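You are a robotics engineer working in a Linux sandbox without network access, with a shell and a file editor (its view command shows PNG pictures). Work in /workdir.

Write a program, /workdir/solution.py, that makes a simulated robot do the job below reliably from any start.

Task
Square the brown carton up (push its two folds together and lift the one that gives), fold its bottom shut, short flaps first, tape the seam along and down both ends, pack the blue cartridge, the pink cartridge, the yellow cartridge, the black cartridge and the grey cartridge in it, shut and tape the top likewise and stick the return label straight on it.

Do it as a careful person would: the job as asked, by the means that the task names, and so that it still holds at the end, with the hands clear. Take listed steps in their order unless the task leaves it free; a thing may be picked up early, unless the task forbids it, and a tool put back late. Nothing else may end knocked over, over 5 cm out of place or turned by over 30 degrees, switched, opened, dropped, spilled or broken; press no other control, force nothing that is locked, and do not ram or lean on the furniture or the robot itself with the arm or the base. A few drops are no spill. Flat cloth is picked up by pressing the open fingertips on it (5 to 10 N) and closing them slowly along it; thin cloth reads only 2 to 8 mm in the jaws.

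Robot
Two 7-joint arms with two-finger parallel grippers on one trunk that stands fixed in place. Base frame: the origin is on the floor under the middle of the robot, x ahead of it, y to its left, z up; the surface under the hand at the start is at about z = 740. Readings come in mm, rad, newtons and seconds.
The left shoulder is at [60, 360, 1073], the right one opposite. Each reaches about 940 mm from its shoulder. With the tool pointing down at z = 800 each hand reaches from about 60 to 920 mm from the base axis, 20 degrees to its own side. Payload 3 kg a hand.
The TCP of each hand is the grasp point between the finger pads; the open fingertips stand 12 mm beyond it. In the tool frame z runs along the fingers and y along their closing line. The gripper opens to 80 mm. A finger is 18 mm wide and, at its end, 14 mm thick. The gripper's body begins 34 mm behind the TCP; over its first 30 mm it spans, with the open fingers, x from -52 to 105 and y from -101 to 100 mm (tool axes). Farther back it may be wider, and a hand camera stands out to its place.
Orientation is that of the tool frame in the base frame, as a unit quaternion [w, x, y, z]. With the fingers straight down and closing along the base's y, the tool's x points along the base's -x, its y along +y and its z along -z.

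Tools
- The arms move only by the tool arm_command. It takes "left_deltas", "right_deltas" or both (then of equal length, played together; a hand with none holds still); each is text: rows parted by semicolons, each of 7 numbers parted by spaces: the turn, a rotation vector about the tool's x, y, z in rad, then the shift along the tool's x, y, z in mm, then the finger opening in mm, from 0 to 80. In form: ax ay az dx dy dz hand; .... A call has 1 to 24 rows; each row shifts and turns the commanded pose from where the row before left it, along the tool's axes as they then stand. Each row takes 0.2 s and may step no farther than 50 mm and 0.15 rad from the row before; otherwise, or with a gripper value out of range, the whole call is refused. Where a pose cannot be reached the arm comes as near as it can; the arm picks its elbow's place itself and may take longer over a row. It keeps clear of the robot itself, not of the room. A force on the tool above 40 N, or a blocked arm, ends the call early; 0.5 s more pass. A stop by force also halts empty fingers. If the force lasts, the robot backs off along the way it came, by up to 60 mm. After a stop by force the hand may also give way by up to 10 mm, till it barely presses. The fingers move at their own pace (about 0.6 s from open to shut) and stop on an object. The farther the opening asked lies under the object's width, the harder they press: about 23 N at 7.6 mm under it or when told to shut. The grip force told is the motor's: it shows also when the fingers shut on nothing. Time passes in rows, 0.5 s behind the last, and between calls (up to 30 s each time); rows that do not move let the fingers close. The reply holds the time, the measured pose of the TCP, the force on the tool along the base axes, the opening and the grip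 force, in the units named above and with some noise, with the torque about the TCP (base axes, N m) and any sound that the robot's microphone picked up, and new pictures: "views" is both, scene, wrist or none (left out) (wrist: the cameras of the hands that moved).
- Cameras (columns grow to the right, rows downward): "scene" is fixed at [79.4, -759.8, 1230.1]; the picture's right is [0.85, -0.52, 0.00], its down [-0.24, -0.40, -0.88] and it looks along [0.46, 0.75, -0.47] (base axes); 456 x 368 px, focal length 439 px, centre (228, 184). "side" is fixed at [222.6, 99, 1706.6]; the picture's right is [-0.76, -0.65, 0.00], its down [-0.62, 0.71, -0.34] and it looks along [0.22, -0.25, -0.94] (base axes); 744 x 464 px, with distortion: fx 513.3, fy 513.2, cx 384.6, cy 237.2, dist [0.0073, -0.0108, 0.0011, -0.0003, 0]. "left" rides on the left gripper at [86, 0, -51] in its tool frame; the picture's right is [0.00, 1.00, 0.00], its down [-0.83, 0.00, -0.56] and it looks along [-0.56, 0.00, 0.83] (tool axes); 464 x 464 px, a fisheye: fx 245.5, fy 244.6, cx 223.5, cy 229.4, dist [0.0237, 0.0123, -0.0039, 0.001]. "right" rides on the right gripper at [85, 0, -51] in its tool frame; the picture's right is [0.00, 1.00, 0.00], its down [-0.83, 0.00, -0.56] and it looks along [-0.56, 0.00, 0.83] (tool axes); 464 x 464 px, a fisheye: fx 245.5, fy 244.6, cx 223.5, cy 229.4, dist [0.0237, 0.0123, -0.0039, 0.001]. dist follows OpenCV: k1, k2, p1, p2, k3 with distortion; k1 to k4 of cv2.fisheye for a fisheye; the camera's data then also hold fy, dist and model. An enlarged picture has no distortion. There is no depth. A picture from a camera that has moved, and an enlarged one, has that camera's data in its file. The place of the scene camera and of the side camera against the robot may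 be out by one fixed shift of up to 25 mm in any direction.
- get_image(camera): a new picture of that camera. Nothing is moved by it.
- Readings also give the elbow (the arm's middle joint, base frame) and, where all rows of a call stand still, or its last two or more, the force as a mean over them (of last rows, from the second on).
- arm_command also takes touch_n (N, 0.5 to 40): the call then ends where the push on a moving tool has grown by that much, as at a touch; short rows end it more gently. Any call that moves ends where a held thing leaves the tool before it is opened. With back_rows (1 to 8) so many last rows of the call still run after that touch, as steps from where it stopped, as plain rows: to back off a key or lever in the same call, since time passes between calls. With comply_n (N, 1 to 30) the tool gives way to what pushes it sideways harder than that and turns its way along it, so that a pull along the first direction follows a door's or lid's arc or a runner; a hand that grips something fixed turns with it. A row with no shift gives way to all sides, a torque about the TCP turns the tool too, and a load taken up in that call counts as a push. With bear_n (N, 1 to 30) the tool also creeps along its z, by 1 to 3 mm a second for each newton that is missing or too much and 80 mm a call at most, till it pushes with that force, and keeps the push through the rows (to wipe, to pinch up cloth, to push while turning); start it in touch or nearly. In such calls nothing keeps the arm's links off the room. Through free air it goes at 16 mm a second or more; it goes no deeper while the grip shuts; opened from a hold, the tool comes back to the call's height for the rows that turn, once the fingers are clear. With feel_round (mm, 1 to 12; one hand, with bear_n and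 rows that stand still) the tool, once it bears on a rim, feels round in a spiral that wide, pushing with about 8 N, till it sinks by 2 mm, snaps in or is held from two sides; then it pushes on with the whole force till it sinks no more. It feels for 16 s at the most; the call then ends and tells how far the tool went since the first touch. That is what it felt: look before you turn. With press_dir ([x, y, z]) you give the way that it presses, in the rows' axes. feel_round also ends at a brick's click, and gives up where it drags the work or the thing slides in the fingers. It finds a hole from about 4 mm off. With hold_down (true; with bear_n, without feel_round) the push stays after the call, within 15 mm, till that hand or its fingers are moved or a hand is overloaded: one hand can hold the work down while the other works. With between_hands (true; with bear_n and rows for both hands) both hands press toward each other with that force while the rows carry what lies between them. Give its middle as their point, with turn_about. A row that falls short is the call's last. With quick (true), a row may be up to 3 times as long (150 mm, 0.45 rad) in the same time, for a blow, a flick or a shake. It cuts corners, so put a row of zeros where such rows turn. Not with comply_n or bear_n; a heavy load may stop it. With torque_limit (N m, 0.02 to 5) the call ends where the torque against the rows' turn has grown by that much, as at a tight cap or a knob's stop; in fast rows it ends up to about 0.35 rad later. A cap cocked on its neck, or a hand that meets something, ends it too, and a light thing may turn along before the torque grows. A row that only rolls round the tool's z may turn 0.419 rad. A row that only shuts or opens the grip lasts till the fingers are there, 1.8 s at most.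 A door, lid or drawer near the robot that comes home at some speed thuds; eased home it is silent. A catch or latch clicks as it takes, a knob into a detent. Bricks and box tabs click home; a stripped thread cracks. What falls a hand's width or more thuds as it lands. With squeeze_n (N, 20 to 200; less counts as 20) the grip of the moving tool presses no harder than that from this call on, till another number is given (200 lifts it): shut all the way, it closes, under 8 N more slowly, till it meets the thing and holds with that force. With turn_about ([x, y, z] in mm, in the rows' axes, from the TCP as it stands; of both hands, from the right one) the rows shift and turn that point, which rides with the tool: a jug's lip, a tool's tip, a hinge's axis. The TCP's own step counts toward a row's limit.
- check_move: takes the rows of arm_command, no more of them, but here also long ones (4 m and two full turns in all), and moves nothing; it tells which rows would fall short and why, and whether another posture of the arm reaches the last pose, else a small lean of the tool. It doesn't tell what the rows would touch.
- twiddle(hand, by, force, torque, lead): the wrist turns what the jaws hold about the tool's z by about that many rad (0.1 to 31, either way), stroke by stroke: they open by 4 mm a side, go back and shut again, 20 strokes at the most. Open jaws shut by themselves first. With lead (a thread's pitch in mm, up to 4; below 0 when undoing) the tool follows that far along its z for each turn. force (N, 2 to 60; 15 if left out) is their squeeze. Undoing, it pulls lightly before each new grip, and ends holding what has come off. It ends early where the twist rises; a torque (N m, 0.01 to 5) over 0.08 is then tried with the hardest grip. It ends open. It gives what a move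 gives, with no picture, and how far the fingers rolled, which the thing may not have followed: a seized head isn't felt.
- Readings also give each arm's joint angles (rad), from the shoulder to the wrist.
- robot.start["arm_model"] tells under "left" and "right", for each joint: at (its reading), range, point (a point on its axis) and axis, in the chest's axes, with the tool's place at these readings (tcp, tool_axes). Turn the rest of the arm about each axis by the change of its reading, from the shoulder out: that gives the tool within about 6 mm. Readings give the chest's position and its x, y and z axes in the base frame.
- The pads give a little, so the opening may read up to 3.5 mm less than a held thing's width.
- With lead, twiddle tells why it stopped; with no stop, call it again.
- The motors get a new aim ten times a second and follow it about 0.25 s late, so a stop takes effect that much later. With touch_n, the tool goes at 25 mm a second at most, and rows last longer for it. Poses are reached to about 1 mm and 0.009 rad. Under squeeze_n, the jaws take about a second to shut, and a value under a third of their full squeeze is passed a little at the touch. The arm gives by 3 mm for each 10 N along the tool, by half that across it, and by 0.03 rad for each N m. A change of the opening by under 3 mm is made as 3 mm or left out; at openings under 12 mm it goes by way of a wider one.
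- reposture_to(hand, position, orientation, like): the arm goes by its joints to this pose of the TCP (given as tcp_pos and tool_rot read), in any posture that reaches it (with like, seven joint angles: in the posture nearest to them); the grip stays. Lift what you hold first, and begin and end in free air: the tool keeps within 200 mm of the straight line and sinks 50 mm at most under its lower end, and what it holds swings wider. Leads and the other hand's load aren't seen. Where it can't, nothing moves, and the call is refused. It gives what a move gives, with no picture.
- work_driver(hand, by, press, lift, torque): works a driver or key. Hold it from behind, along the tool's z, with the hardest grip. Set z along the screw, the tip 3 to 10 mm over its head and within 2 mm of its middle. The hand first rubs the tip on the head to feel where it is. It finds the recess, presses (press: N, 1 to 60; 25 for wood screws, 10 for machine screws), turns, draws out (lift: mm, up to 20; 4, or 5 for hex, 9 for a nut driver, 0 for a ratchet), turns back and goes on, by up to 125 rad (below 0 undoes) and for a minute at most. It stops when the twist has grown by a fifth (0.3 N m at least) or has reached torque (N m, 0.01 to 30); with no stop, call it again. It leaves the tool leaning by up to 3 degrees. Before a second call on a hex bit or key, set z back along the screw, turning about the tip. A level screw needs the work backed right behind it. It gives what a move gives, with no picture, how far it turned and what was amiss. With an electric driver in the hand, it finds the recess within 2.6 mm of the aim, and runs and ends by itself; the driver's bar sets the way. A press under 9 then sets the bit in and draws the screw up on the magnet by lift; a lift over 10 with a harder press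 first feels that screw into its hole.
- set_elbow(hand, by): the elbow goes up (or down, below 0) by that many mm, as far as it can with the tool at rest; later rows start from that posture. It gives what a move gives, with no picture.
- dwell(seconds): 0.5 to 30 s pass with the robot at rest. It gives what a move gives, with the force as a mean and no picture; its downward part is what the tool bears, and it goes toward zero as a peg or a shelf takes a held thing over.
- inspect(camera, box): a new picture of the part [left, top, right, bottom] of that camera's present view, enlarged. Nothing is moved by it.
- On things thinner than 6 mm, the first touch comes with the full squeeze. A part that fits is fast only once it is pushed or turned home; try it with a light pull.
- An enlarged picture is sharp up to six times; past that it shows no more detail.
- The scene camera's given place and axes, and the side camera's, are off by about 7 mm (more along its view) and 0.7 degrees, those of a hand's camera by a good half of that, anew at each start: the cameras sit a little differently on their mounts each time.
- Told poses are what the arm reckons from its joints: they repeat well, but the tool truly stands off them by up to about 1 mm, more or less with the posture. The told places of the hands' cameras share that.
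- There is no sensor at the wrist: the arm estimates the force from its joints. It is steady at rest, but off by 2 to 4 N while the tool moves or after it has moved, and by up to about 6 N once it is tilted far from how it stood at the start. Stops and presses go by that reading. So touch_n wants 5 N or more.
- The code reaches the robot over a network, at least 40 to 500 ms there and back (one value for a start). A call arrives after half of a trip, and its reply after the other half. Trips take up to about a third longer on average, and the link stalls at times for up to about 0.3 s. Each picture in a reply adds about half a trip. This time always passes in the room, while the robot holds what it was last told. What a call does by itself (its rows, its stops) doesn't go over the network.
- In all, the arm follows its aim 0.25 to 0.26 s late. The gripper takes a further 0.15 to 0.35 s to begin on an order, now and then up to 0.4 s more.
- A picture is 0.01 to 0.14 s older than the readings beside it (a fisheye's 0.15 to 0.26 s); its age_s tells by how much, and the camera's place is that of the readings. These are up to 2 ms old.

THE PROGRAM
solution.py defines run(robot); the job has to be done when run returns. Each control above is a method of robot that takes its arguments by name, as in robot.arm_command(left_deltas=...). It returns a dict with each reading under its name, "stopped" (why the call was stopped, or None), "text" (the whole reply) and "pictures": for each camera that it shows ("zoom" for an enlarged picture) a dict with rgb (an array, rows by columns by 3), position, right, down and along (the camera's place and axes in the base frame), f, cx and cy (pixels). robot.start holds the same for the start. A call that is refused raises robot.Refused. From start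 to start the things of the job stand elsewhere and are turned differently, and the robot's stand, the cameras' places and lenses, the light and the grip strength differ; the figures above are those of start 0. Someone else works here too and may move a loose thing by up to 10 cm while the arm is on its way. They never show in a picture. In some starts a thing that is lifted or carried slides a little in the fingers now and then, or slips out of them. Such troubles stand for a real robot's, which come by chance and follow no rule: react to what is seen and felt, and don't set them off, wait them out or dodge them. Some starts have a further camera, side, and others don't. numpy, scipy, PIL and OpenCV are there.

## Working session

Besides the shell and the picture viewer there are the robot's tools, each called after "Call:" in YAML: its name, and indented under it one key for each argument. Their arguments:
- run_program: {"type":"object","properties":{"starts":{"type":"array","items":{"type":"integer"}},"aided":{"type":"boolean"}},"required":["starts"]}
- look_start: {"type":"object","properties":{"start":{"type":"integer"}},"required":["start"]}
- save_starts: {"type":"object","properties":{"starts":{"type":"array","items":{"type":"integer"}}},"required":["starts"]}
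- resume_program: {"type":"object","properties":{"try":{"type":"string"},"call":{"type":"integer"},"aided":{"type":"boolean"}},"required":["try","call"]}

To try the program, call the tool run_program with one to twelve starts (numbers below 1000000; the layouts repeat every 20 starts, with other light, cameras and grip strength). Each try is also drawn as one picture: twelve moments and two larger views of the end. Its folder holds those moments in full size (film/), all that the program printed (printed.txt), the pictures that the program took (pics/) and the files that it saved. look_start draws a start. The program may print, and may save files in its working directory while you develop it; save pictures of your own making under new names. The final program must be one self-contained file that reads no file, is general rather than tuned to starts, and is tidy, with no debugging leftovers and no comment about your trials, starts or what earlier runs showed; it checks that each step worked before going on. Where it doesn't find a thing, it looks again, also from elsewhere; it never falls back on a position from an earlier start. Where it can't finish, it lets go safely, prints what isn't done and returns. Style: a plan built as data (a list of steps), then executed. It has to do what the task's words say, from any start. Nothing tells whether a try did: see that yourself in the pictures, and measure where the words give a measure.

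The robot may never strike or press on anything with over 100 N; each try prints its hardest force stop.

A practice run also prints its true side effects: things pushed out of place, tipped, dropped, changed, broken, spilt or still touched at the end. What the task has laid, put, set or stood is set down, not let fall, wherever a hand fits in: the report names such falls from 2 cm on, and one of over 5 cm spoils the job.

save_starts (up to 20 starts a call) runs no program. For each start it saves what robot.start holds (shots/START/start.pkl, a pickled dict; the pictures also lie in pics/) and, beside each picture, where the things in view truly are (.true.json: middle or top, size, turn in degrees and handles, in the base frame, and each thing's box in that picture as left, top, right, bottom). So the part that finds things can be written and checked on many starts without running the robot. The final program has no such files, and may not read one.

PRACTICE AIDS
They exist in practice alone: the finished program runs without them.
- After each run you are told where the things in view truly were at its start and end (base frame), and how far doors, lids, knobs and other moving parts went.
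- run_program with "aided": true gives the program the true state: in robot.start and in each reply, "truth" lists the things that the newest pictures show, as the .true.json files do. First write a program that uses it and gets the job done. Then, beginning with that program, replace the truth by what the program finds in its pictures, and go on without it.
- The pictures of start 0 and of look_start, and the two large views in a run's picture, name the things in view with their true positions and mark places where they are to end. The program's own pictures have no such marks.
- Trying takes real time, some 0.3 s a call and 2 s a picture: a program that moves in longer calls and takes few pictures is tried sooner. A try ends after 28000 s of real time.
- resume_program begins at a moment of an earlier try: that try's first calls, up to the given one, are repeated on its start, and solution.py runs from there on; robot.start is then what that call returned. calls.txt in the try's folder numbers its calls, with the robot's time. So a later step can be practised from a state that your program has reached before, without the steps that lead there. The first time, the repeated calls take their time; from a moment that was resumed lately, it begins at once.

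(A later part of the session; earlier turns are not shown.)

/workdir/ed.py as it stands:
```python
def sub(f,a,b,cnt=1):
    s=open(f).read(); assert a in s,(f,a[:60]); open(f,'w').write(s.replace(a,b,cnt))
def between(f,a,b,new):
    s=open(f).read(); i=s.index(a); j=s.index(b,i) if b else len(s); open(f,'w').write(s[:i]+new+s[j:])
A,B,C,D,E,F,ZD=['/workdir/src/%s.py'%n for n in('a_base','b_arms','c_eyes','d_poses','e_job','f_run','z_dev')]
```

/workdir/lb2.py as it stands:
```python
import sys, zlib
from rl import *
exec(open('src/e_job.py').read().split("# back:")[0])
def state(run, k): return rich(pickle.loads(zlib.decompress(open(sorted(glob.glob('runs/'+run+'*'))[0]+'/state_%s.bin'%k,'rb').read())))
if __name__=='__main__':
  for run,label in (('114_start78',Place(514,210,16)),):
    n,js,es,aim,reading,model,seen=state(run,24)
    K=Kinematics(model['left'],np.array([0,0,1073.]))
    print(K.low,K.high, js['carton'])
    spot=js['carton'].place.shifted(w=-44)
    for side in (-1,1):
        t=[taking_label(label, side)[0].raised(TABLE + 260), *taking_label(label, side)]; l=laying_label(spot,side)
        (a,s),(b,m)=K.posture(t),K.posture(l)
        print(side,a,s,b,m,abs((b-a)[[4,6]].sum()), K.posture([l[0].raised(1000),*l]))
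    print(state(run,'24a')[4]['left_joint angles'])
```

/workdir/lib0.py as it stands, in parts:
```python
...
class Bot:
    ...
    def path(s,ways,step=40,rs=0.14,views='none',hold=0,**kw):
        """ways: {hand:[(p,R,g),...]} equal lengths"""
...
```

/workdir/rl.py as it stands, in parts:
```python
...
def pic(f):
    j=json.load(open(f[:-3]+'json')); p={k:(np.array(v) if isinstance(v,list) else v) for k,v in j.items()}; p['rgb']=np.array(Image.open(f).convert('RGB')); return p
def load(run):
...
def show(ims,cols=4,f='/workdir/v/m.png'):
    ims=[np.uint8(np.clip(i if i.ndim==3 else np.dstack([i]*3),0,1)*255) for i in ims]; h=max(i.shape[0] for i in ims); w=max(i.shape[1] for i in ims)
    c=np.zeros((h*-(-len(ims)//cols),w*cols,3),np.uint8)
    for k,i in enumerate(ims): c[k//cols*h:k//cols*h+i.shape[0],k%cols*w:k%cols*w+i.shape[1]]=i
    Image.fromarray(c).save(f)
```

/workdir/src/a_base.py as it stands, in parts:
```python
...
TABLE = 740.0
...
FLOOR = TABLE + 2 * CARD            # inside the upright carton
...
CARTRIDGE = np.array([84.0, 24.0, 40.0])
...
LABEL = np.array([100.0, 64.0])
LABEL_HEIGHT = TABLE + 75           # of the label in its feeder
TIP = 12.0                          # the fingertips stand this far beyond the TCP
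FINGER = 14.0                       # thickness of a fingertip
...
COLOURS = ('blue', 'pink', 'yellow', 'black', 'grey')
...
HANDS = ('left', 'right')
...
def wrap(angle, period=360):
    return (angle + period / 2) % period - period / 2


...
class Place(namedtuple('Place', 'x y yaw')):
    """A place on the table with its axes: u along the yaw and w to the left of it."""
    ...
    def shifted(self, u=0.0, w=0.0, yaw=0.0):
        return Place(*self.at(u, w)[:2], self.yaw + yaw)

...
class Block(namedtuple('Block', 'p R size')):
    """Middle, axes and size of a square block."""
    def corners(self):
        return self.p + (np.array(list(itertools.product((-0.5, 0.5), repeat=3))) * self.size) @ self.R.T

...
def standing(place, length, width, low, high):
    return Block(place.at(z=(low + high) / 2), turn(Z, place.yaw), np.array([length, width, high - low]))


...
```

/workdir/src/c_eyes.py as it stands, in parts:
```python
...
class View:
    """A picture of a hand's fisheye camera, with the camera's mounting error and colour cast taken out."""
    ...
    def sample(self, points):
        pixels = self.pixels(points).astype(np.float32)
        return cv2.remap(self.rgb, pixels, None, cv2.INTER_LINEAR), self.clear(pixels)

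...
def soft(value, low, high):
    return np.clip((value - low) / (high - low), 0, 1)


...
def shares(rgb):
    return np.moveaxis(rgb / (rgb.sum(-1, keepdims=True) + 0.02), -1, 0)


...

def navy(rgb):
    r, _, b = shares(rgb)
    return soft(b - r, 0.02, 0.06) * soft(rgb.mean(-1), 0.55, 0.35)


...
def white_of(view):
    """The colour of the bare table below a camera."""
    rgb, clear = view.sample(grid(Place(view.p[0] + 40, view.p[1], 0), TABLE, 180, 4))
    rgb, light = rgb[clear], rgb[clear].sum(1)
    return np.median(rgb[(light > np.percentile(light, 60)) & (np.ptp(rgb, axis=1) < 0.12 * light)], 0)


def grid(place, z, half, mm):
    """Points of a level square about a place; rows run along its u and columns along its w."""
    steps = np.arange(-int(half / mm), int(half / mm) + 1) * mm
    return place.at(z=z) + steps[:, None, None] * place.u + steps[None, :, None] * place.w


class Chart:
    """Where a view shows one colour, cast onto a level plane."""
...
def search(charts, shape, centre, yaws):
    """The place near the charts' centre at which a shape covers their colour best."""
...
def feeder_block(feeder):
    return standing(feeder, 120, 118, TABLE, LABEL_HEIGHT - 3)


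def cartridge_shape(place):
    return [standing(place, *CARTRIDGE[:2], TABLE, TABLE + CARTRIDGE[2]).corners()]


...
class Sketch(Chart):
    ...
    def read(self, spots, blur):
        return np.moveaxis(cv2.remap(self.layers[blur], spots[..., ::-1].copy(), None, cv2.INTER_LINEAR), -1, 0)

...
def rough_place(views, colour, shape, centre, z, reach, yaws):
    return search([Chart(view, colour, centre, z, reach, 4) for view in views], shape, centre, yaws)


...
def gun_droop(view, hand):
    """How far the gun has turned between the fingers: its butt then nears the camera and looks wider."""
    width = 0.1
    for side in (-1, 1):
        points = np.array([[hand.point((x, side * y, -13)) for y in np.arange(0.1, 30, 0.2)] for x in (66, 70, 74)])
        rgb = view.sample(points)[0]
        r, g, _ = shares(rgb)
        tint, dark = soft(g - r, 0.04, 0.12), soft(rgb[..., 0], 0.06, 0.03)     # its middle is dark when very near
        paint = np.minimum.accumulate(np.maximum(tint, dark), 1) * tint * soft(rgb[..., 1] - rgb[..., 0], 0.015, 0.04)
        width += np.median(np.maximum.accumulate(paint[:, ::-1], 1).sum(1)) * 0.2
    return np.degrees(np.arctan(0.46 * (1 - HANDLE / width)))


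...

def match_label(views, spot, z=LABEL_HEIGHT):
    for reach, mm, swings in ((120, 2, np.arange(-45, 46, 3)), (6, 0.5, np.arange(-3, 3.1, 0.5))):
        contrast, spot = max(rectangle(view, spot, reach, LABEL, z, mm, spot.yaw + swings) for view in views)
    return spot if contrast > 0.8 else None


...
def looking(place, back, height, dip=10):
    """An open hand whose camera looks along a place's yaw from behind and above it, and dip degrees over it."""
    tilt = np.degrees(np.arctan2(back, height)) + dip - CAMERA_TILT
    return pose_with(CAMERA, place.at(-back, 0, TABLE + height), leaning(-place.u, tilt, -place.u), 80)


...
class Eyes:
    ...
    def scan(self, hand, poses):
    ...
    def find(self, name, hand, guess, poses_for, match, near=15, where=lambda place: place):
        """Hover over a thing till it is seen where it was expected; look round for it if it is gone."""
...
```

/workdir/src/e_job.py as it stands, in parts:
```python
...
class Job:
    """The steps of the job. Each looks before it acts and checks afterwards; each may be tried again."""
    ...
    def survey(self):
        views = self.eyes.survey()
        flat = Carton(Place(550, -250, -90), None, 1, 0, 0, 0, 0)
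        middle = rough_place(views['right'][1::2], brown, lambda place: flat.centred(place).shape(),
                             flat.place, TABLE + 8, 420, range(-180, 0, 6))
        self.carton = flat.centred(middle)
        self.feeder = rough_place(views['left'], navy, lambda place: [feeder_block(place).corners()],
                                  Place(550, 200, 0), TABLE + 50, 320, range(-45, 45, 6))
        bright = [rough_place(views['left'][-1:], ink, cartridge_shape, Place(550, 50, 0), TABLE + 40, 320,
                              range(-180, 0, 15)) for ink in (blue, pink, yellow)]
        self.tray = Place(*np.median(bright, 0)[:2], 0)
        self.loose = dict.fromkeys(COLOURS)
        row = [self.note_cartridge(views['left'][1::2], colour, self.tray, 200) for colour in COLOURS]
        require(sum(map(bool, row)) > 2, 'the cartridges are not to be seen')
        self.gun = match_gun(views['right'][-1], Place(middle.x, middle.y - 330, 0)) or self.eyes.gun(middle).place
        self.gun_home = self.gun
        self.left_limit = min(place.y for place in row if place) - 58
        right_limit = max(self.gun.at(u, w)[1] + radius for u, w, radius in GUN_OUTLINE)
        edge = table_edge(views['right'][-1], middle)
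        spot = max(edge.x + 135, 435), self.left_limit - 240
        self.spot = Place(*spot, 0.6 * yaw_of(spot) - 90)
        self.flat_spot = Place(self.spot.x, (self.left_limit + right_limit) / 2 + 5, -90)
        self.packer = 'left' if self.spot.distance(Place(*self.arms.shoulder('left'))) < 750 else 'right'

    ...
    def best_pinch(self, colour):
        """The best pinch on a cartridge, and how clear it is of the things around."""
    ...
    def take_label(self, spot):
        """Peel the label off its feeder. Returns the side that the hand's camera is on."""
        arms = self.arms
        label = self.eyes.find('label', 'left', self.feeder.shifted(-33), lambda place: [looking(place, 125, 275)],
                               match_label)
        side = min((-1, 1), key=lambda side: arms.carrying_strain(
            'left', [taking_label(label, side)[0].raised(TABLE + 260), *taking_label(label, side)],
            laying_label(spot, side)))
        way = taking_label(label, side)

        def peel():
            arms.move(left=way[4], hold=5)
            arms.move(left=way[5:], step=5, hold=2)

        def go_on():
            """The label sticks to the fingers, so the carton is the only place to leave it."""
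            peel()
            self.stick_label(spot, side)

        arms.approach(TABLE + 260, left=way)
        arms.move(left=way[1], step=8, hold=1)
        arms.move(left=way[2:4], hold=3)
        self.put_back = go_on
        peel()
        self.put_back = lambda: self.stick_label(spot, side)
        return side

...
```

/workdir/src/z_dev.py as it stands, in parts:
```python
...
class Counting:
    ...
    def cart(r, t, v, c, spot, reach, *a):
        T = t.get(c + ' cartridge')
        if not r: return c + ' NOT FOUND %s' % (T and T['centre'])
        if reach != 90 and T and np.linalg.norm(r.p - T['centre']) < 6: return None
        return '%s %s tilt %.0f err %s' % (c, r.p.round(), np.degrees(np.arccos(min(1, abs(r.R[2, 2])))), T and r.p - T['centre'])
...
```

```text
truly, at the start (base frame, mm): brown carton middle [412.0, -208.0, 742.0], turned -76.0 degrees; blue cartridge middle [320.0, 30.0, 764.0], turned -93.0 degrees; brown carton inside top [369.0, -219.0, 818.0], turned -76.0 degrees; pink cartridge middle [375.0, 26.0, 764.0], turned -98.0 degrees; yellow cartridge middle [431.0, 21.0, 764.0], turned -94.0 degrees; black cartridge middle [487.0, 17.0, 764.0], turned -92.0 degrees; grey cartridge middle [543.0, 12.0, 764.0], turned -97.0 degrees; return label middle [404.0, 202.0, 815.0], turned -100.0 degrees; brown carton back top flap middle [534.0, -332.0, 751.0], turned to 0.0 degrees (shut 90.0, open 0.0); brown carton front top flap middle [499.0, -187.0, 742.0], turned to 0.0 degrees (shut 90.0, open 0.0); label feeder middle [436.0, 197.0, 777.0], turned -100.0 degrees; brown carton left top flap middle [487.0, -154.0, 748.0], turned to 0.0 degrees (shut 90.0, open 0.0); brown carton back wall middle [448.0, -353.0, 751.0], turned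 to 178.0 degrees (shut 90.0, open 0.0); brown carton right top flap middle [539.0, -367.0, 744.0], turned to -0.0 degrees (shut 90.0, open 0.0); brown carton left wall middle [404.0, -174.0, 748.0], turned to 2.0 degrees (shut 90.0, open 0.0); brown carton right wall middle [457.0, -388.0, 744.0], turned to 2.0 degrees (shut 90.0, open 0.0)
truly, at the end (base frame, mm): brown carton middle [508.0, -308.0, 792.0], turned -110.0 degrees; blue cartridge middle [382.0, -264.0, 765.0], turned -110.0 degrees; brown carton inside top [436.0, -281.0, 748.0], turned -110.0 degrees; pink cartridge middle [494.0, -304.0, 767.0], turned -111.0 degrees; yellow cartridge middle [471.0, -296.0, 767.0], turned -111.0 degrees; black cartridge middle [449.0, -286.0, 767.0], turned -111.0 degrees; grey cartridge middle [425.0, -277.0, 767.0], turned -110.0 degrees; return label middle [396.0, -262.0, 845.0], turned 160.0 degrees; green tape gun middle [498.0, -585.0, 769.0], turned 0.0 degrees; label feeder middle [436.0, 197.0, 777.0], turned -100.0 degrees; brown carton right top flap middle [408.0, -353.0, 839.0], turned to 90.3 degrees (shut 90.0, open 0.0); brown carton right wall middle [397.0, -389.0, 792.0], turned to 87.5 degrees (shut 90.0, open 0.0); green two-by-four brick middle [551.0, 600.0, 752.0], turned 91.0 degrees; blue two-by-two brick middle [611.0, 583.0, 752.0], turned -92.0 degrees; black two-by-four building plate middle [683.0, 569.0, 745.0], turned -89.0 degrees; brown carton front top flap middle [472.0, -295.0, 843.0], turned to 90.1 degrees (shut 90.0, open 0.0)
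truly, parts that move: brown carton back top flap turns from 90 (shut) to 0 (open) degrees: 0 at the start, -140.4 to 90.3 on the way, 90.2 at the end; brown carton front top flap turns from 90 (shut) to 0 (open) degrees: 0 at the start, -138.5 to 90.3 on the way, 90.1 at the end; brown carton left top flap turns from 90 (shut) to 0 (open) degrees: 0 at the start, 0 to 146.7 on the way, 89.9 at the end; brown carton back wall turns from 90 (shut) to 0 (open) degrees: 178 at the start, 45 to 178 on the way, 92.5 at the end; brown carton right top flap turns from 90 (shut) to 0 (open) degrees: -0 at the start, -0 to 151.3 on the way, 90.3 at the end; brown carton left wall turns from 90 (shut) to 0 (open) degrees: 2 at the start, 2 to 95.8 on the way, 87.5 at the end; brown carton right wall turns from 90 (shut) to 0 (open) degrees: 2 at the start, 2 to 135 on the way, 87.5 at the end; brown carton right bottom flap turns from 90 (shut) to 0 (open) degrees: -0 at the start, -0 to 148.5 on the way, 89.7 at the end
The carton is packed, taped and labelled.

start 91: the program ran to its end; ended at 1493 s after 606 calls; force stops 0; side effects: none; picture: runs/117_start91/film.png
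truly, at the start (base frame, mm): brown carton middle [449.0, -223.0, 742.0], turned -69.0 degrees; blue cartridge middle [376.0, -25.0, 764.0], turned -85.0 degrees; brown carton inside top [408.0, -239.0, 818.0], turned -69.0 degrees; pink cartridge middle [432.0, -22.0, 764.0], turned -90.0 degrees; yellow cartridge middle [488.0, -20.0, 764.0], turned -86.0 degrees; black cartridge middle [544.0, -17.0, 764.0], turned -84.0 degrees; grey cartridge middle [599.0, -15.0, 764.0], turned -89.0 degrees; return label middle [458.0, 146.0, 815.0], turned -95.0 degrees; brown carton back wall middle [504.0, -362.0, 751.0], turned to 178.0 degrees (shut 90.0, open 0.0); brown carton back bottom flap middle [421.0, -395.0, 751.0], turned to 0.0 degrees (shut 90.0, open 0.0); brown carton right wall middle [517.0, -395.0, 744.0], turned to 2.0 degrees (shut 90.0, open 0.0); brown carton left wall middle [436.0, -190.0, 748.0], turned to 2.0 degrees (shut 90.0, open 0.0); brown carton back top flap middle [587.0, -330.0, 751.0], turned to 0.0 degrees (shut 90.0, open 0.0); brown carton front bottom flap middle [367.0, -255.0, 742.0], turned to 0.0 degrees (shut 90.0, open 0.0); brown carton right bottom flap middle [438.0, -426.0, 744.0], turned to -0.0 degrees (shut 90.0, open 0.0); brown carton left bottom flap middle [357.0, -221.0, 748.0], turned to 0.0 degrees (shut 90.0, open 0.0)
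truly, at the end (base frame, mm): brown carton middle [507.0, -348.0, 792.0], turned -112.0 degrees; blue cartridge middle [380.0, -303.0, 767.0], turned 68.0 degrees; brown carton inside top [436.0, -319.0, 748.0], turned -112.0 degrees; pink cartridge middle [492.0, -346.0, 767.0], turned 69.0 degrees; yellow cartridge middle [469.0, -337.0, 767.0], turned 69.0 degrees; black cartridge middle [446.0, -329.0, 765.0], turned 69.0 degrees; grey cartridge middle [423.0, -319.0, 767.0], turned 67.0 degrees; return label middle [399.0, -299.0, 845.0], turned 158.0 degrees; green tape gun middle [504.0, -624.0, 769.0], turned -4.0 degrees; brown carton right top flap middle [406.0, -389.0, 839.0], turned to 89.9 degrees (shut 90.0, open 0.0); brown carton right wall middle [393.0, -425.0, 792.0], turned to 88.2 degrees (shut 90.0, open 0.0); green two-by-four brick middle [601.0, 550.0, 752.0], turned 91.0 degrees; label feeder middle [491.0, 143.0, 777.0], turned -95.0 degrees; blue two-by-two brick middle [661.0, 533.0, 752.0], turned -92.0 degrees; brown carton front top flap middle [472.0, -333.0, 843.0], turned to 90.1 degrees (shut 90.0, open 0.0); brown carton back top flap middle [398.0, -309.0, 843.0], turned to 90.2 degrees (shut 90.0, open 0.0)
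truly, parts that move: brown carton back wall turns from 90 (shut) to 0 (open) degrees: 178 at the start, 45.2 to 178 on the way, 91.8 at the end; brown carton back bottom flap turns from 90 (shut) to 0 (open) degrees: 0 at the start, -2.1 to 90.3 on the way, 90 at the end; brown carton right wall turns from 90 (shut) to 0 (open) degrees: 2 at the start, 2 to 134.8 on the way, 88.2 at the end; brown carton left wall turns from 90 (shut) to 0 (open) degrees: 2 at the start, 2 to 98.7 on the way, 88.2 at the end; brown carton back top flap turns from 90 (shut) to 0 (open) degrees: 0 at the start, -140.4 to 90.3 on the way, 90.2 at the end; brown carton front bottom flap turns from 90 (shut) to 0 (open) degrees: 0 at the start, 0 to 90.3 on the way, 90 at the end; brown carton right bottom flap turns from 90 (shut) to 0 (open) degrees: -0 at the start, -0 to 152.1 on the way, 89.7 at the end; brown carton left bottom flap turns from 90 (shut) to 0 (open) degrees: 0 at the start, 0 to 146.3 on the way, 89.7 at the end
The carton is packed, taped and labelled.

start 93: the program ran to its end; ended at 1352 s after 612 calls; force stops 0; side effects: none; picture: runs/117_start93/film.png
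truly, at the start (base frame, mm): brown carton middle [446.0, -76.0, 742.0], turned -75.0 degrees; blue cartridge middle [353.0, 143.0, 764.0], turned -93.0 degrees; brown carton inside top [403.0, -87.0, 818.0], turned -75.0 degrees; pink cartridge middle [409.0, 138.0, 764.0], turned -98.0 degrees; yellow cartridge middle [465.0, 134.0, 764.0], turned -94.0 degrees; black cartridge middle [521.0, 129.0, 764.0], turned -92.0 degrees; grey cartridge middle [576.0, 125.0, 764.0], turned -97.0 degrees; return label middle [417.0, 284.0, 815.0], turned -84.0 degrees; label feeder middle [449.0, 287.0, 777.0], turned -84.0 degrees; brown carton back top flap middle [571.0, -197.0, 751.0], turned to 0.0 degrees (shut 90.0, open 0.0); brown carton right top flap middle [577.0, -231.0, 744.0], turned to -0.0 degrees (shut 90.0, open 0.0); brown carton front top flap middle [531.0, -52.0, 742.0], turned to 0.0 degrees (shut 90.0, open 0.0); carton leaflet middle [811.0, -105.0, 873.0], turned -105.0 degrees; brown carton back wall middle [485.0, -220.0, 751.0], turned to 178.0 degrees (shut 90.0, open 0.0); brown carton left top flap middle [518.0, -19.0, 748.0], turned to 0.0 degrees (shut 90.0, open 0.0); brown carton right wall middle [495.0, -254.0, 744.0], turned to 2.0 degrees (shut 90.0, open 0.0)
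truly, at the end (base frame, mm): brown carton middle [511.0, -186.0, 792.0], turned -103.0 degrees; blue cartridge middle [380.0, -158.0, 765.0], turned -103.0 degrees; brown carton inside top [436.0, -169.0, 748.0], turned -103.0 degrees; pink cartridge middle [497.0, -182.0, 767.0], turned -103.0 degrees; yellow cartridge middle [473.0, -180.0, 767.0], turned -103.0 degrees; black cartridge middle [450.0, -171.0, 767.0], turned -103.0 degrees; grey cartridge middle [426.0, -167.0, 767.0], turned -103.0 degrees; return label middle [395.0, -154.0, 845.0], turned 167.0 degrees; label feeder middle [449.0, 287.0, 777.0], turned -83.0 degrees; green tape gun middle [445.0, -483.0, 769.0], turned -22.0 degrees; cartridge tray middle [465.0, 134.0, 747.0], turned -95.0 degrees
truly, parts that move: brown carton back top flap turns from 90 (shut) to 0 (open) degrees: 0 at the start, -141 to 90.3 on the way, 90.2 at the end; brown carton right top flap turns from 90 (shut) to 0 (open) degrees: -0 at the start, -0 to 148.3 on the way, 89.9 at the end; brown carton front top flap turns from 90 (shut) to 0 (open) degrees: 0 at the start, -139.3 to 90.3 on the way, 90.1 at the end; brown carton back wall turns from 90 (shut) to 0 (open) degrees: 178 at the start, 45 to 178 on the way, 92.5 at the end; brown carton left top flap turns from 90 (shut) to 0 (open) degrees: 0 at the start, 0 to 149 on the way, 89.9 at the end; brown carton right wall turns from 90 (shut) to 0 (open) degrees: 2 at the start, 2 to 135 on the way, 87.5 at the end; brown carton right bottom flap turns from 90 (shut) to 0 (open) degrees: -0 at the start, -0 to 151 on the way, 89.7 at the end; brown carton back bottom flap turns from 90 (shut) to 0 (open) degrees: 0 at the start, -2.1 to 90.3 on the way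, 90 at the end
Could not pack the black cartridge: stopped in row 5 (left hand): the held thing left the tool; the commanded pose is now the measured one
The carton is packed, taped and labelled.

start 95: the program ran to its end; ended at 1338 s after 615 calls; force stops 0; side effects: none; picture: runs/117_start95/film.png
truly, at the start (base frame, mm): brown carton middle [461.0, -229.0, 742.0], turned -107.0 degrees; blue cartridge middle [343.0, -17.0, 764.0], turned -88.0 degrees; brown carton inside top [419.0, -216.0, 818.0], turned -107.0 degrees; pink cartridge middle [399.0, -17.0, 764.0], turned -93.0 degrees; yellow cartridge middle [455.0, -17.0, 764.0], turned -89.0 degrees; black cartridge middle [511.0, -17.0, 764.0], turned -87.0 degrees; grey cartridge middle [567.0, -17.0, 764.0], turned -92.0 degrees; return label middle [408.0, 129.0, 815.0], turned -82.0 degrees; brown carton back wall middle [417.0, -372.0, 751.0], turned to 178.0 degrees (shut 90.0, open 0.0); brown carton back top flap middle [502.0, -398.0, 751.0], turned to 0.0 degrees (shut 90.0, open 0.0); brown carton right wall middle [407.0, -406.0, 744.0], turned to 2.0 degrees (shut 90.0, open 0.0); brown carton back bottom flap middle [332.0, -346.0, 751.0], turned to 0.0 degrees (shut 90.0, open 0.0); brown carton right top flap middle [488.0, -431.0, 744.0], turned to -0.0 degrees (shut 90.0, open 0.0); brown carton left wall middle [472.0, -195.0, 748.0], turned to 2.0 degrees (shut 90.0, open 0.0); brown carton front top flap middle [546.0, -255.0, 742.0], turned to 0.0 degrees (shut 90.0, open 0.0); brown carton front bottom flap middle [377.0, -203.0, 742.0], turned to 0.0 degrees (shut 90.0, open 0.0)
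truly, at the end (base frame, mm): brown carton middle [507.0, -341.0, 792.0], turned -112.0 degrees; blue cartridge middle [384.0, -288.0, 766.0], turned 69.0 degrees; brown carton inside top [436.0, -313.0, 748.0], turned -112.0 degrees; pink cartridge middle [492.0, -339.0, 767.0], turned 69.0 degrees; yellow cartridge middle [470.0, -330.0, 767.0], turned 69.0 degrees; black cartridge middle [448.0, -320.0, 767.0], turned 69.0 degrees; grey cartridge middle [424.0, -313.0, 767.0], turned 69.0 degrees; return label middle [397.0, -290.0, 845.0], turned 159.0 degrees; green tape gun middle [452.0, -630.0, 769.0], turned -13.0 degrees; brown carton right top flap middle [407.0, -383.0, 839.0], turned to 90.4 degrees (shut 90.0, open 0.0); green two-by-four brick middle [551.0, 550.0, 752.0], turned 91.0 degrees; brown carton right wall middle [394.0, -419.0, 792.0], turned to 88.5 degrees (shut 90.0, open 0.0); blue two-by-two brick middle [611.0, 533.0, 752.0], turned -92.0 degrees; label feeder middle [441.0, 134.0, 777.0], turned -82.0 degrees; brown carton front top flap middle [472.0, -327.0, 843.0], turned to 90.1 degrees (shut 90.0, open 0.0); black two-by-four building plate middle [682.0, 519.0, 745.0], turned -89.0 degrees
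truly, parts that move: brown carton back wall turns from 90 (shut) to 0 (open) degrees: 178 at the start, 45 to 178 on the way, 91.5 at the end; brown carton back top flap turns from 90 (shut) to 0 (open) degrees: 0 at the start, -136 to 90.3 on the way, 90.2 at the end; brown carton right wall turns from 90 (shut) to 0 (open) degrees: 2 at the start, 2 to 135 on the way, 88.5 at the end; brown carton back bottom flap turns from 90 (shut) to 0 (open) degrees: 0 at the start, -2 to 90.3 on the way, 90 at the end; brown carton right top flap turns from 90 (shut) to 0 (open) degrees: -0 at the start, -0 to 151.7 on the way, 90.4 at the end; brown carton left wall turns from 90 (shut) to 0 (open) degrees: 2 at the start, 2 to 135 on the way, 88.5 at the end; brown carton front top flap turns from 90 (shut) to 0 (open) degrees: 0 at the start, -143.4 to 90.3 on the way, 90.1 at the end; brown carton front bottom flap turns from 90 (shut) to 0 (open) degrees: 0 at the start, 0 to 90.3 on the way, 90 at the end
The carton is packed, taped and labelled.

start 98: the program ran to its end; ended at 1329 s after 588 calls; force stops 0; side effects: black cartridge was let fall 2 cm into its place; picture: runs/117_start98/film.png
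truly, at the start (base frame, mm): brown carton middle [514.0, -165.0, 742.0], turned -112.0 degrees; blue cartridge middle [570.0, 42.0, 764.0], turned 90.0 degrees; brown carton inside top [473.0, -149.0, 818.0], turned -112.0 degrees; pink cartridge middle [514.0, 44.0, 764.0], turned 85.0 degrees; yellow cartridge middle [458.0, 46.0, 764.0], turned 89.0 degrees; black cartridge middle [402.0, 48.0, 764.0], turned 91.0 degrees; grey cartridge middle [346.0, 51.0, 764.0], turned 86.0 degrees; return label middle [513.0, 210.0, 815.0], turned -74.0 degrees; brown carton back top flap middle [542.0, -337.0, 751.0], turned to 0.0 degrees (shut 90.0, open 0.0); brown carton back wall middle [459.0, -304.0, 751.0], turned to 178.0 degrees (shut 90.0, open 0.0); brown carton front top flap middle [597.0, -197.0, 742.0], turned to 0.0 degrees (shut 90.0, open 0.0); brown carton left top flap middle [606.0, -163.0, 748.0], turned to 0.0 degrees (shut 90.0, open 0.0); brown carton left wall middle [527.0, -132.0, 748.0], turned to 2.0 degrees (shut 90.0, open 0.0); label feeder middle [545.0, 219.0, 777.0], turned -74.0 degrees; brown carton back bottom flap middle [377.0, -272.0, 751.0], turned to 0.0 degrees (shut 90.0, open 0.0); brown carton front bottom flap middle [432.0, -132.0, 742.0], turned to 0.0 degrees (shut 90.0, open 0.0)
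truly, at the end (base frame, mm): brown carton middle [509.0, -279.0, 792.0], turned -108.0 degrees; blue cartridge middle [382.0, -234.0, 766.0], turned 72.0 degrees; brown carton inside top [436.0, -254.0, 748.0], turned -108.0 degrees; pink cartridge middle [492.0, -277.0, 765.0], turned 71.0 degrees; yellow cartridge middle [468.0, -271.0, 765.0], turned 71.0 degrees; black cartridge middle [445.0, -264.0, 765.0], turned 71.0 degrees; grey cartridge middle [425.0, -247.0, 767.0], turned 70.0 degrees; return label middle [396.0, -234.0, 845.0], turned 162.0 degrees; label feeder middle [545.0, 219.0, 777.0], turned -74.0 degrees; green tape gun middle [497.0, -513.0, 769.0], turned -7.0 degrees; brown carton right top flap middle [411.0, -327.0, 839.0], turned to 89.9 degrees (shut 90.0, open 0.0); brown carton right wall middle [400.0, -363.0, 792.0], turned to 87.5 degrees (shut 90.0, open 0.0); green two-by-four brick middle [601.0, 650.0, 752.0], turned 91.0 degrees; blue two-by-two brick middle [661.0, 633.0, 752.0], turned -92.0 degrees
truly, parts that move: brown carton back top flap turns from 90 (shut) to 0 (open) degrees: 0 at the start, -131.6 to 90.3 on the way, 90.2 at the end; brown carton back wall turns from 90 (shut) to 0 (open) degrees: 178 at the start, 45 to 178 on the way, 92.5 at the end; brown carton front top flap turns from 90 (shut) to 0 (open) degrees: 0 at the start, -149.5 to 90.3 on the way, 90 at the end; brown carton left top flap turns from 90 (shut) to 0 (open) degrees: 0 at the start, 0 to 152 on the way, 90.6 at the end; brown carton left wall turns from 90 (shut) to 0 (open) degrees: 2 at the start, 2 to 135 on the way, 87.5 at the end; brown carton back bottom flap turns from 90 (shut) to 0 (open) degrees: 0 at the start, -2.1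 to 90.3 on the way, 90 at the end; brown carton front bottom flap turns from 90 (shut) to 0 (open) degrees: 0 at the start, 0 to 90.3 on the way, 90 at the end; brown carton left bottom flap turns from 90 (shut) to 0 (open) degrees: 0 at the start, 0 to 148.6 on the way, 89.7 at the end
The carton is packed, taped and labelled.

start 101: the program ran to its end; ended at 1460 s after 608 calls; force stops 0; side effects: none; picture: runs/117_start101/film.png
truly, at the start (base frame, mm): brown carton middle [486.0, -236.0, 742.0], turned -95.0 degrees; blue cartridge middle [367.0, -19.0, 764.0], turned -90.0 degrees; brown carton inside top [442.0, -232.0, 818.0], turned -95.0 degrees; pink cartridge middle [422.0, -22.0, 764.0], turned -95.0 degrees; yellow cartridge middle [478.0, -24.0, 764.0], turned -91.0 degrees; black cartridge middle [535.0, -26.0, 764.0], turned -89.0 degrees; grey cartridge middle [590.0, -29.0, 764.0], turned -94.0 degrees; return label middle [462.0, 137.0, 815.0], turned -78.0 degrees; label feeder middle [495.0, 144.0, 777.0], turned -78.0 degrees; brown carton left top flap middle [574.0, -209.0, 748.0], turned to 0.0 degrees (shut 90.0, open 0.0); brown carton front top flap middle [575.0, -245.0, 742.0], turned to 0.0 degrees (shut 90.0, open 0.0); brown carton left wall middle [490.0, -201.0, 748.0], turned to 2.0 degrees (shut 90.0, open 0.0); brown carton back top flap middle [561.0, -394.0, 751.0], turned to 0.0 degrees (shut 90.0, open 0.0); carton leaflet middle [809.0, -245.0, 873.0], turned -81.0 degrees; brown carton back wall middle [472.0, -386.0, 751.0], turned to 178.0 degrees (shut 90.0, open 0.0); brown carton right top flap middle [554.0, -429.0, 744.0], turned to -0.0 degrees (shut 90.0, open 0.0)
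truly, at the end (base frame, mm): brown carton middle [508.0, -350.0, 792.0], turned -112.0 degrees; blue cartridge middle [385.0, -297.0, 766.0], turned 68.0 degrees; brown carton inside top [437.0, -321.0, 748.0], turned -112.0 degrees; pink cartridge middle [493.0, -348.0, 767.0], turned 68.0 degrees; yellow cartridge middle [470.0, -340.0, 767.0], turned 68.0 degrees; black cartridge middle [448.0, -331.0, 767.0], turned 68.0 degrees; grey cartridge middle [428.0, -313.0, 766.0], turned 70.0 degrees; return label middle [398.0, -301.0, 845.0], turned 158.0 degrees; green tape gun middle [445.0, -666.0, 769.0], turned 14.0 degrees; brown carton right top flap middle [406.0, -391.0, 839.0], turned to 89.9 degrees (shut 90.0, open 0.0); brown carton right wall middle [393.0, -427.0, 792.0], turned to 87.7 degrees (shut 90.0, open 0.0); green two-by-four brick middle [551.0, 550.0, 752.0], turned 91.0 degrees; blue two-by-two brick middle [611.0, 533.0, 752.0], turned -92.0 degrees; label feeder middle [495.0, 144.0, 777.0], turned -78.0 degrees; brown carton front top flap middle [472.0, -336.0, 843.0], turned to 90.1 degrees (shut 90.0, open 0.0); black two-by-four building plate middle [682.0, 519.0, 745.0], turned -89.0 degrees
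truly, parts that move: brown carton left top flap turns from 90 (shut) to 0 (open) degrees: 0 at the start, 0 to 147.1 on the way, 89.9 at the end; brown carton front top flap turns from 90 (shut) to 0 (open) degrees: 0 at the start, -136.3 to 90.3 on the way, 90.1 at the end; brown carton left wall turns from 90 (shut) to 0 (open) degrees: 2 at the start, 2 to 98.9 on the way, 87.7 at the end; brown carton back top flap turns from 90 (shut) to 0 (open) degrees: 0 at the start, -144.8 to 90.3 on the way, 90.2 at the end; brown carton back wall turns from 90 (shut) to 0 (open) degrees: 178 at the start, 45 to 178 on the way, 92.3 at the end; brown carton right top flap turns from 90 (shut) to 0 (open) degrees: -0 at the start, -0 to 150.2 on the way, 89.9 at the end; brown carton right wall turns from 90 (shut) to 0 (open) degrees: 2 at the start, 2 to 135 on the way, 87.7 at the end; brown carton back bottom flap turns from 90 (shut) to 0 (open) degrees: 0 at the start, -2.1 to 90.3 on the way, 90 at the end
The carton is packed, taped and labelled.
```

```bash
cd /workdir; d=runs/117_start82; ls $d/pics | tail -60 | grep png | tr '\n' ' '; grep -n get_image $d/calls.txt | tail -32 | head -10; cat > lb6.py <<'E'
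from rl import *
import sys
fs=sorted(glob.glob('runs/117_start82/pics/*.png'),key=lambda f:int(os.path.basename(f).split('_')[0]))
fs=fs[-28:-21]
show([np.array(Image.open(f).convert('RGB'))/255 for f in fs[1:]],3)
print(fs)
E
python3 lb6.py
```

```text
591_left.png 592_right.png 597_left.png 598_right.png 604_left.png 608_left.png 612_left.png 616_left.png 620_left.png 626_left.png 627_right.png 631_left.png 635_left.png 640_left.png 644_left.png 648_left.png 654_left.png 655_right.png 659_left.png 663_left.png 667_left.png 671_left.png 675_left.png 681_left.png 682_right.png 687_left.png 691_left.png 695_left.png 699_left.png 703_left.png 524:524 1334.6 s get_image
525:525 1335.2 s get_image
536:536 1364.5 s get_image
537:537 1365.2 s get_image
541:541 1372.3 s get_image
542:542 1372.9 s get_image
548:548 1387.0 s get_image
552:552 1392.8 s get_image
556:556 1398.5 s get_image
560:560 1404.4 s get_image
['runs/117_start82/pics/597_left.png', 'runs/117_start82/pics/598_right.png', 'runs/117_start82/pics/604_left.png', 'runs/117_start82/pics/608_left.png', 'runs/117_start82/pics/612_left.png', 'runs/117_start82/pics/616_left.png', 'runs/117_start82/pics/620_left.png']
```

View /workdir/v/m.png

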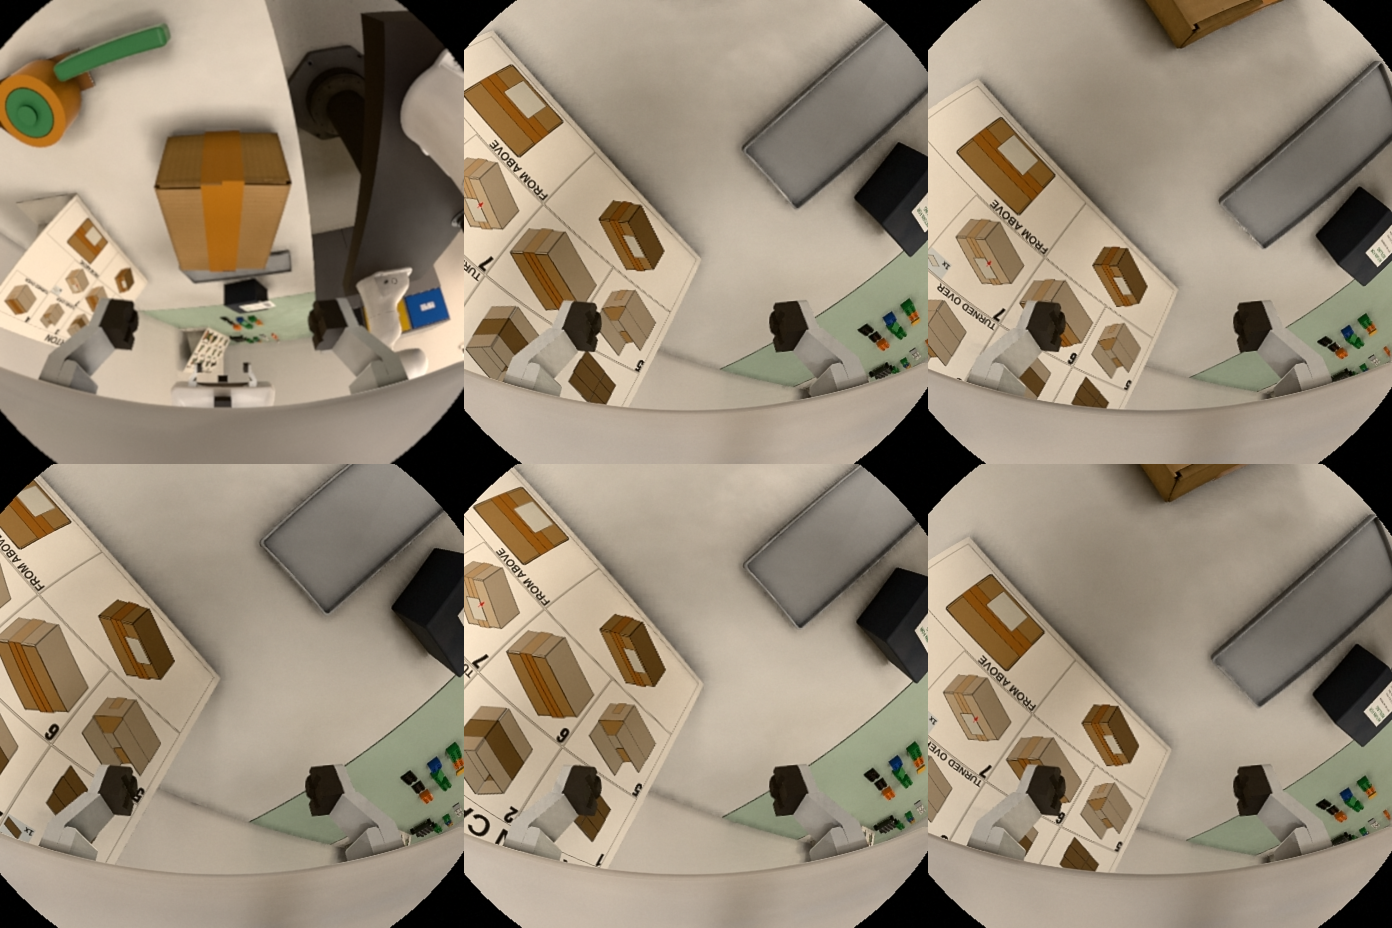

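```bash
cd /workdir; cat > fd1.py <<'E'
from rl import *
import sys
def survey_views(d):
    fs=sorted(glob.glob(d+'/pics/*.png'),key=lambda f:int(os.path.basename(f).split('_')[0])); fs=[f for f in fs if not os.path.basename(f).startswith('000')][:8]
    out={}
    for h in HANDS:
        P=[pic(f) for f in fs if h in os.path.basename(f)]
        if len(P)!=4: return None
        w=white_of(View(P[-1])); out[h]=[View(p,80,np.zeros(6),w) for p in P]
    return out
def truth(n): return pickle.load(open('v/layout%d.pkl'%(n%20),'rb'))[0]
if __name__=='__main__':
    V=survey_views('runs/117_start82')['left']; T=truth(2)['label feeder']; print(T['centre'],T['yaw'])
    print(rough_place(V, navy, lambda place: [feeder_block(place).corners()], Place(550, 200, 0), TABLE + 50, 320, range(-45, 45, 6)))
    C=[Chart(v,navy,Place(550,200,0),TABLE+50,320,2) for v in V]
    show([c.rgb[::-1,::-1] for c in C]+[c.mask[::-1,::-1] for c in C],4)
    F=Place(*T['centre'][:2],T['yaw']+90)
    for v in V:
        rgb=v.sample(grid(F.shifted(40),TABLE+72,15,3))[0].reshape(-1,3).mean(0); print(rgb*100,shares(rgb)*100)
E
python3 fd1.py
```

```text
[517.0, 181.0, 777.0] -82.0
Place(x=np.float64(870.0), y=np.float64(-120.0), yaw=39)
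[26.42 27.94 31.35] [30.12 31.86 35.75]
[23.9  25.07 27.47] [30.47 31.96 35.02]
[23.52 24.41 26.08] [30.94 32.11 34.31]
[20.93 21.39 22.66] [31.24 31.94 33.83]
```

View /workdir/v/m.png

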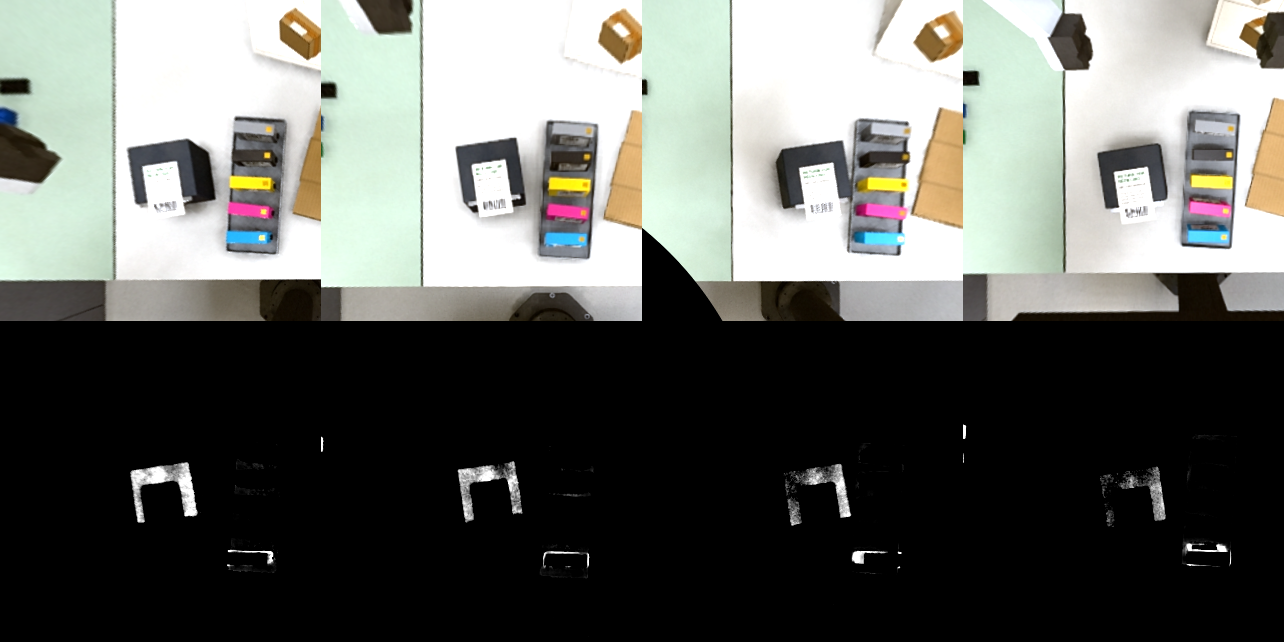

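```bash
cd /workdir; python3 - <<'E'
from ed import *
sub(C,'''def navy(rgb):
    r, _, b = shares(rgb)
    return soft(b - r, 0.02, 0.06) * soft(rgb.mean(-1), 0.55, 0.35)
''','''def dark(rgb):
    light = rgb.mean(-1)
    return soft(light / np.percentile(light, 75), 0.55, 0.35)
''')
sub(C,'''def cartridge_shape(place):''','''class FeederChart(Chart):
    """A chart that draws the dark feeder, but for what its label hides."""

    def draw(self, feeder):
        label = standing(feeder.shifted(-OVERHANG), *LABEL, LABEL_HEIGHT, LABEL_HEIGHT)
        return super().draw([feeder_block(feeder).corners()]) * (1 - super().draw([label.corners()]))


def cartridge_shape(place):''')
sub(C,'''def match_label(views''','''def match_feeder(views):
    centre = Place(550, 200, 0)
    charts = [FeederChart(view, dark, centre, TABLE + 50, 320, 4) for view in views]
    return search(charts, lambda place: place, centre, range(-45, 45, 6))


def match_label(views''')
sub(C,"tint, dark = soft(g - r, 0.04, 0.12), soft(rgb[..., 0], 0.06, 0.03)     # its middle is dark when very near","tint, shade = soft(g - r, 0.04, 0.12), soft(rgb[..., 0], 0.06, 0.03)    # its middle is dark when very near")
sub(C,"np.maximum(tint, dark), 1) * tint * soft(rgb[..., 1] - rgb[..., 0], 0.015, 0.04)","np.maximum(tint, shade), 1) * tint * soft(rgb[..., 1] - rgb[..., 0], 0.015, 0.04)")
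sub(A,'''TIP = 12.0 ''','''OVERHANG = 33.0                     # its middle lies this far before the feeder's
TIP = 12.0 ''')
sub(E,'''        self.feeder = rough_place(views['left'], navy, lambda place: [feeder_block(place).corners()],
                                  Place(550, 200, 0), TABLE + 50, 320, range(-45, 45, 6))
''','''        self.feeder = match_feeder(views['left'])
''')
sub(E,'''        label = self.eyes.find('label', 'left', self.feeder.shifted(-33), lambda place: [looking(place, 125, 275)],
                               match_label)
''','''        feeder, self.feeder = self.feeder or self.eyes.feeder(), None
        label = self.eyes.find('label', 'left', feeder.shifted(-OVERHANG), lambda place: [looking(place, 125, 275)],
                               match_label)
''')
s=open(C).read().rstrip('\n')+'''

    def feeder(self):
        return match_feeder(self.scan('left', [looking(Place(560, 180, 0), back, 480, 0) for back in (200, 20)]))
'''
open(C,'w').write(s)
E
cat > fd2.py <<'E'
from fd1 import *
import multiprocessing as mp
def scores(views):
    centre=Place(550,200,0); charts=[FeederChart(v,dark,centre,TABLE+50,320,4) for v in views]; S=[]
    for yaw in range(-45,45,6):
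        s=0
        for c in charts:
            d=c.draw(centre._replace(yaw=yaw)); p=2*d-cv2.dilate(d,np.ones((7,7),np.uint8)); s=s+cv2.filter2D(c.mask-0.4*c.clear,-1,p,borderType=cv2.BORDER_CONSTANT)
        S.append(s)
    S=np.max(S,0)/len(views); i=np.unravel_index(S.argmax(),S.shape); b=S[i]; I=np.indices(S.shape); far=np.hypot(I[0]-i[0],I[1]-i[1])>25
    return b,S[far].max()
def one(d):
    try: V=survey_views(d)
    except Exception: return
    if not V: return
    n=int(d.split('start')[1]); T=truth(n)['label feeder']; out=[]
    for vs in (V['left'],V['left'][1::2]):
        f=match_feeder(vs); out.append((round(np.hypot(f.x-T['centre'][0],f.y-T['centre'][1])),round(wrap(f.yaw-T['yaw']-90)),*np.int32(scores(vs))))
    return n,out
if __name__=='__main__':
    ds={}
    for d in sorted(glob.glob('runs/09[4-9]_*')+glob.glob('runs/1[01]*_start*')):
        if os.path.exists(d+'/state_0.bin') or '117_' in d: ds[d.split('start')[1]]=d
    with mp.Pool(2) as p: R=[r for r in p.map(one,ds.values()) if r]
    A=np.array([r[1] for r in R],float); print(len(R))
    for k in (0,1): print('err max',A[:,k,0].max(),'yaw',np.abs(A[:,k,1]).max(),'score min',A[:,k,2].min(),'rival max',A[:,k,3].max(),'ratio max',(A[:,k,3]/A[:,k,2]).max())
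    print([(n,[int(x) for x in o[0]]) for n,o in R if o[0][3]/o[0][2]>0.6 or o[0][0]>12])
E
time python3 fd2.py
```

```text
71
err max 13.0 yaw 7.0 score min 379.0 rival max 221.0 ratio max 0.45194274028629855
err max 17.0 yaw 4.0 score min 423.0 rival max 224.0 ratio max 0.459915611814346
[(65, [13, 2, 379, 145])]
real	0m21.921s
user	0m40.646s
sys	0m0.760s
```

```bash
cd /workdir; cat > sl1.py <<'E'
from lb2 import *
class R: pass
for d in sorted(glob.glob('runs/114_*')):
    L=[x for x in map(rich,pickle.load(open(d+'/log.pkl','rb'))[0]) if x[0]=='match_cartridge' and x[2][-1]!=200]
    out=[]
    for k,c in enumerate(COLOURS):
        n,js,es,aim,reading,model,seen=state(d[5:],13+k)
        r=R(); r.start=dict(reading,arm_model=model); r.start['chest position']=[0,0,1073.]
        job=Job(r); vars(job).update(js)
        ms=[x for x in L if x[1][0][0]>n and x[1][0][0]<n+14 and x[3]]
        for x in ms: job.loose[x[2][0]]=x[3]
        if not job.loose.get(c): continue
        clear,p=job.best_pinch(c); cart=job.loose[c]
        held=Block((cart.p-p.p)@p.R,p.R.T@cart.R,CARTRIDGE); h=max(TABLE+75,FLOOR+1+held.corners()[:,2].max())
        T=[x[4].get(c+' cartridge') for x in ms if x[2][0]==c]; dz=cart.p[2]-T[0]['centre'][2] if T and T[0] else 0
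        out.append('%s %2.0f f%.0f(%+.0f)'%(c[:3],np.degrees(np.arccos(-p.R[2,2])),h-held.p[2]-767+-dz,dz))
    print(d[5:],job.packer[0],' | '.join(out))
E
python3 sl1.py
```

```text
114_start64 l blu 27 f18(+0) | pin 27 f18(-0) | yel 27 f18(-0) | bla 28 f17(+1) | gre 27 f18(+0)
114_start69 l blu 27 f18(-0) | pin 27 f19(-1) | yel 27 f19(-1) | bla 27 f18(-0) | gre 27 f17(+1)
114_start72 r blu 27 f19(-1) | pin 27 f18(-0) | yel 27 f19(-1) | bla 27 f20(-2) | gre 27 f19(-1)
114_start73 l blu 27 f17(+1) | pin 27 f18(-0) | yel 27 f18(-1) | bla 27 f18(-0) | gre 27 f18(+0)
114_start74 r blu 27 f19(-1) | pin 27 f19(-1) | yel 26 f19(-1) | bla 27 f19(-1) | gre 27 f18(-0)
114_start75 r blu 27 f17(+0) | pin 28 f18(-0) | yel 27 f20(-2) | bla 27 f19(-1) | gre 27 f19(-1)
114_start76 r blu 27 f17(+0) | pin 27 f18(-0) | yel 27 f18(-0) | bla 26 f20(-2) | gre 29 f18(+0)
114_start77 r blu 27 f19(-1) | pin 27 f19(-1) | yel 27 f19(-1) | bla 27 f19(-1) | gre 27 f18(-0)
114_start78 l blu 27 f18(-0) | pin 27 f19(-1) | yel 27 f19(-1) | bla 27 f19(-1) | gre 27 f18(-0)
114_start79 l blu 27 f17(+1) | pin 27 f17(+1) | yel 27 f19(-1) | bla 27 f18(-0) | gre 27 f18(+0)
114_start81 r blu 28 f17(+1) | pin 28 f18(-0) | yel 27 f19(-1) | bla 27 f19(-1) | gre 27 f18(-1)
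114_start85 r blu 27 f18(-0) | pin 27 f18(-0) | yel 27 f18(-0) | bla 27 f17(+0) | gre 27 f17(+1)
```

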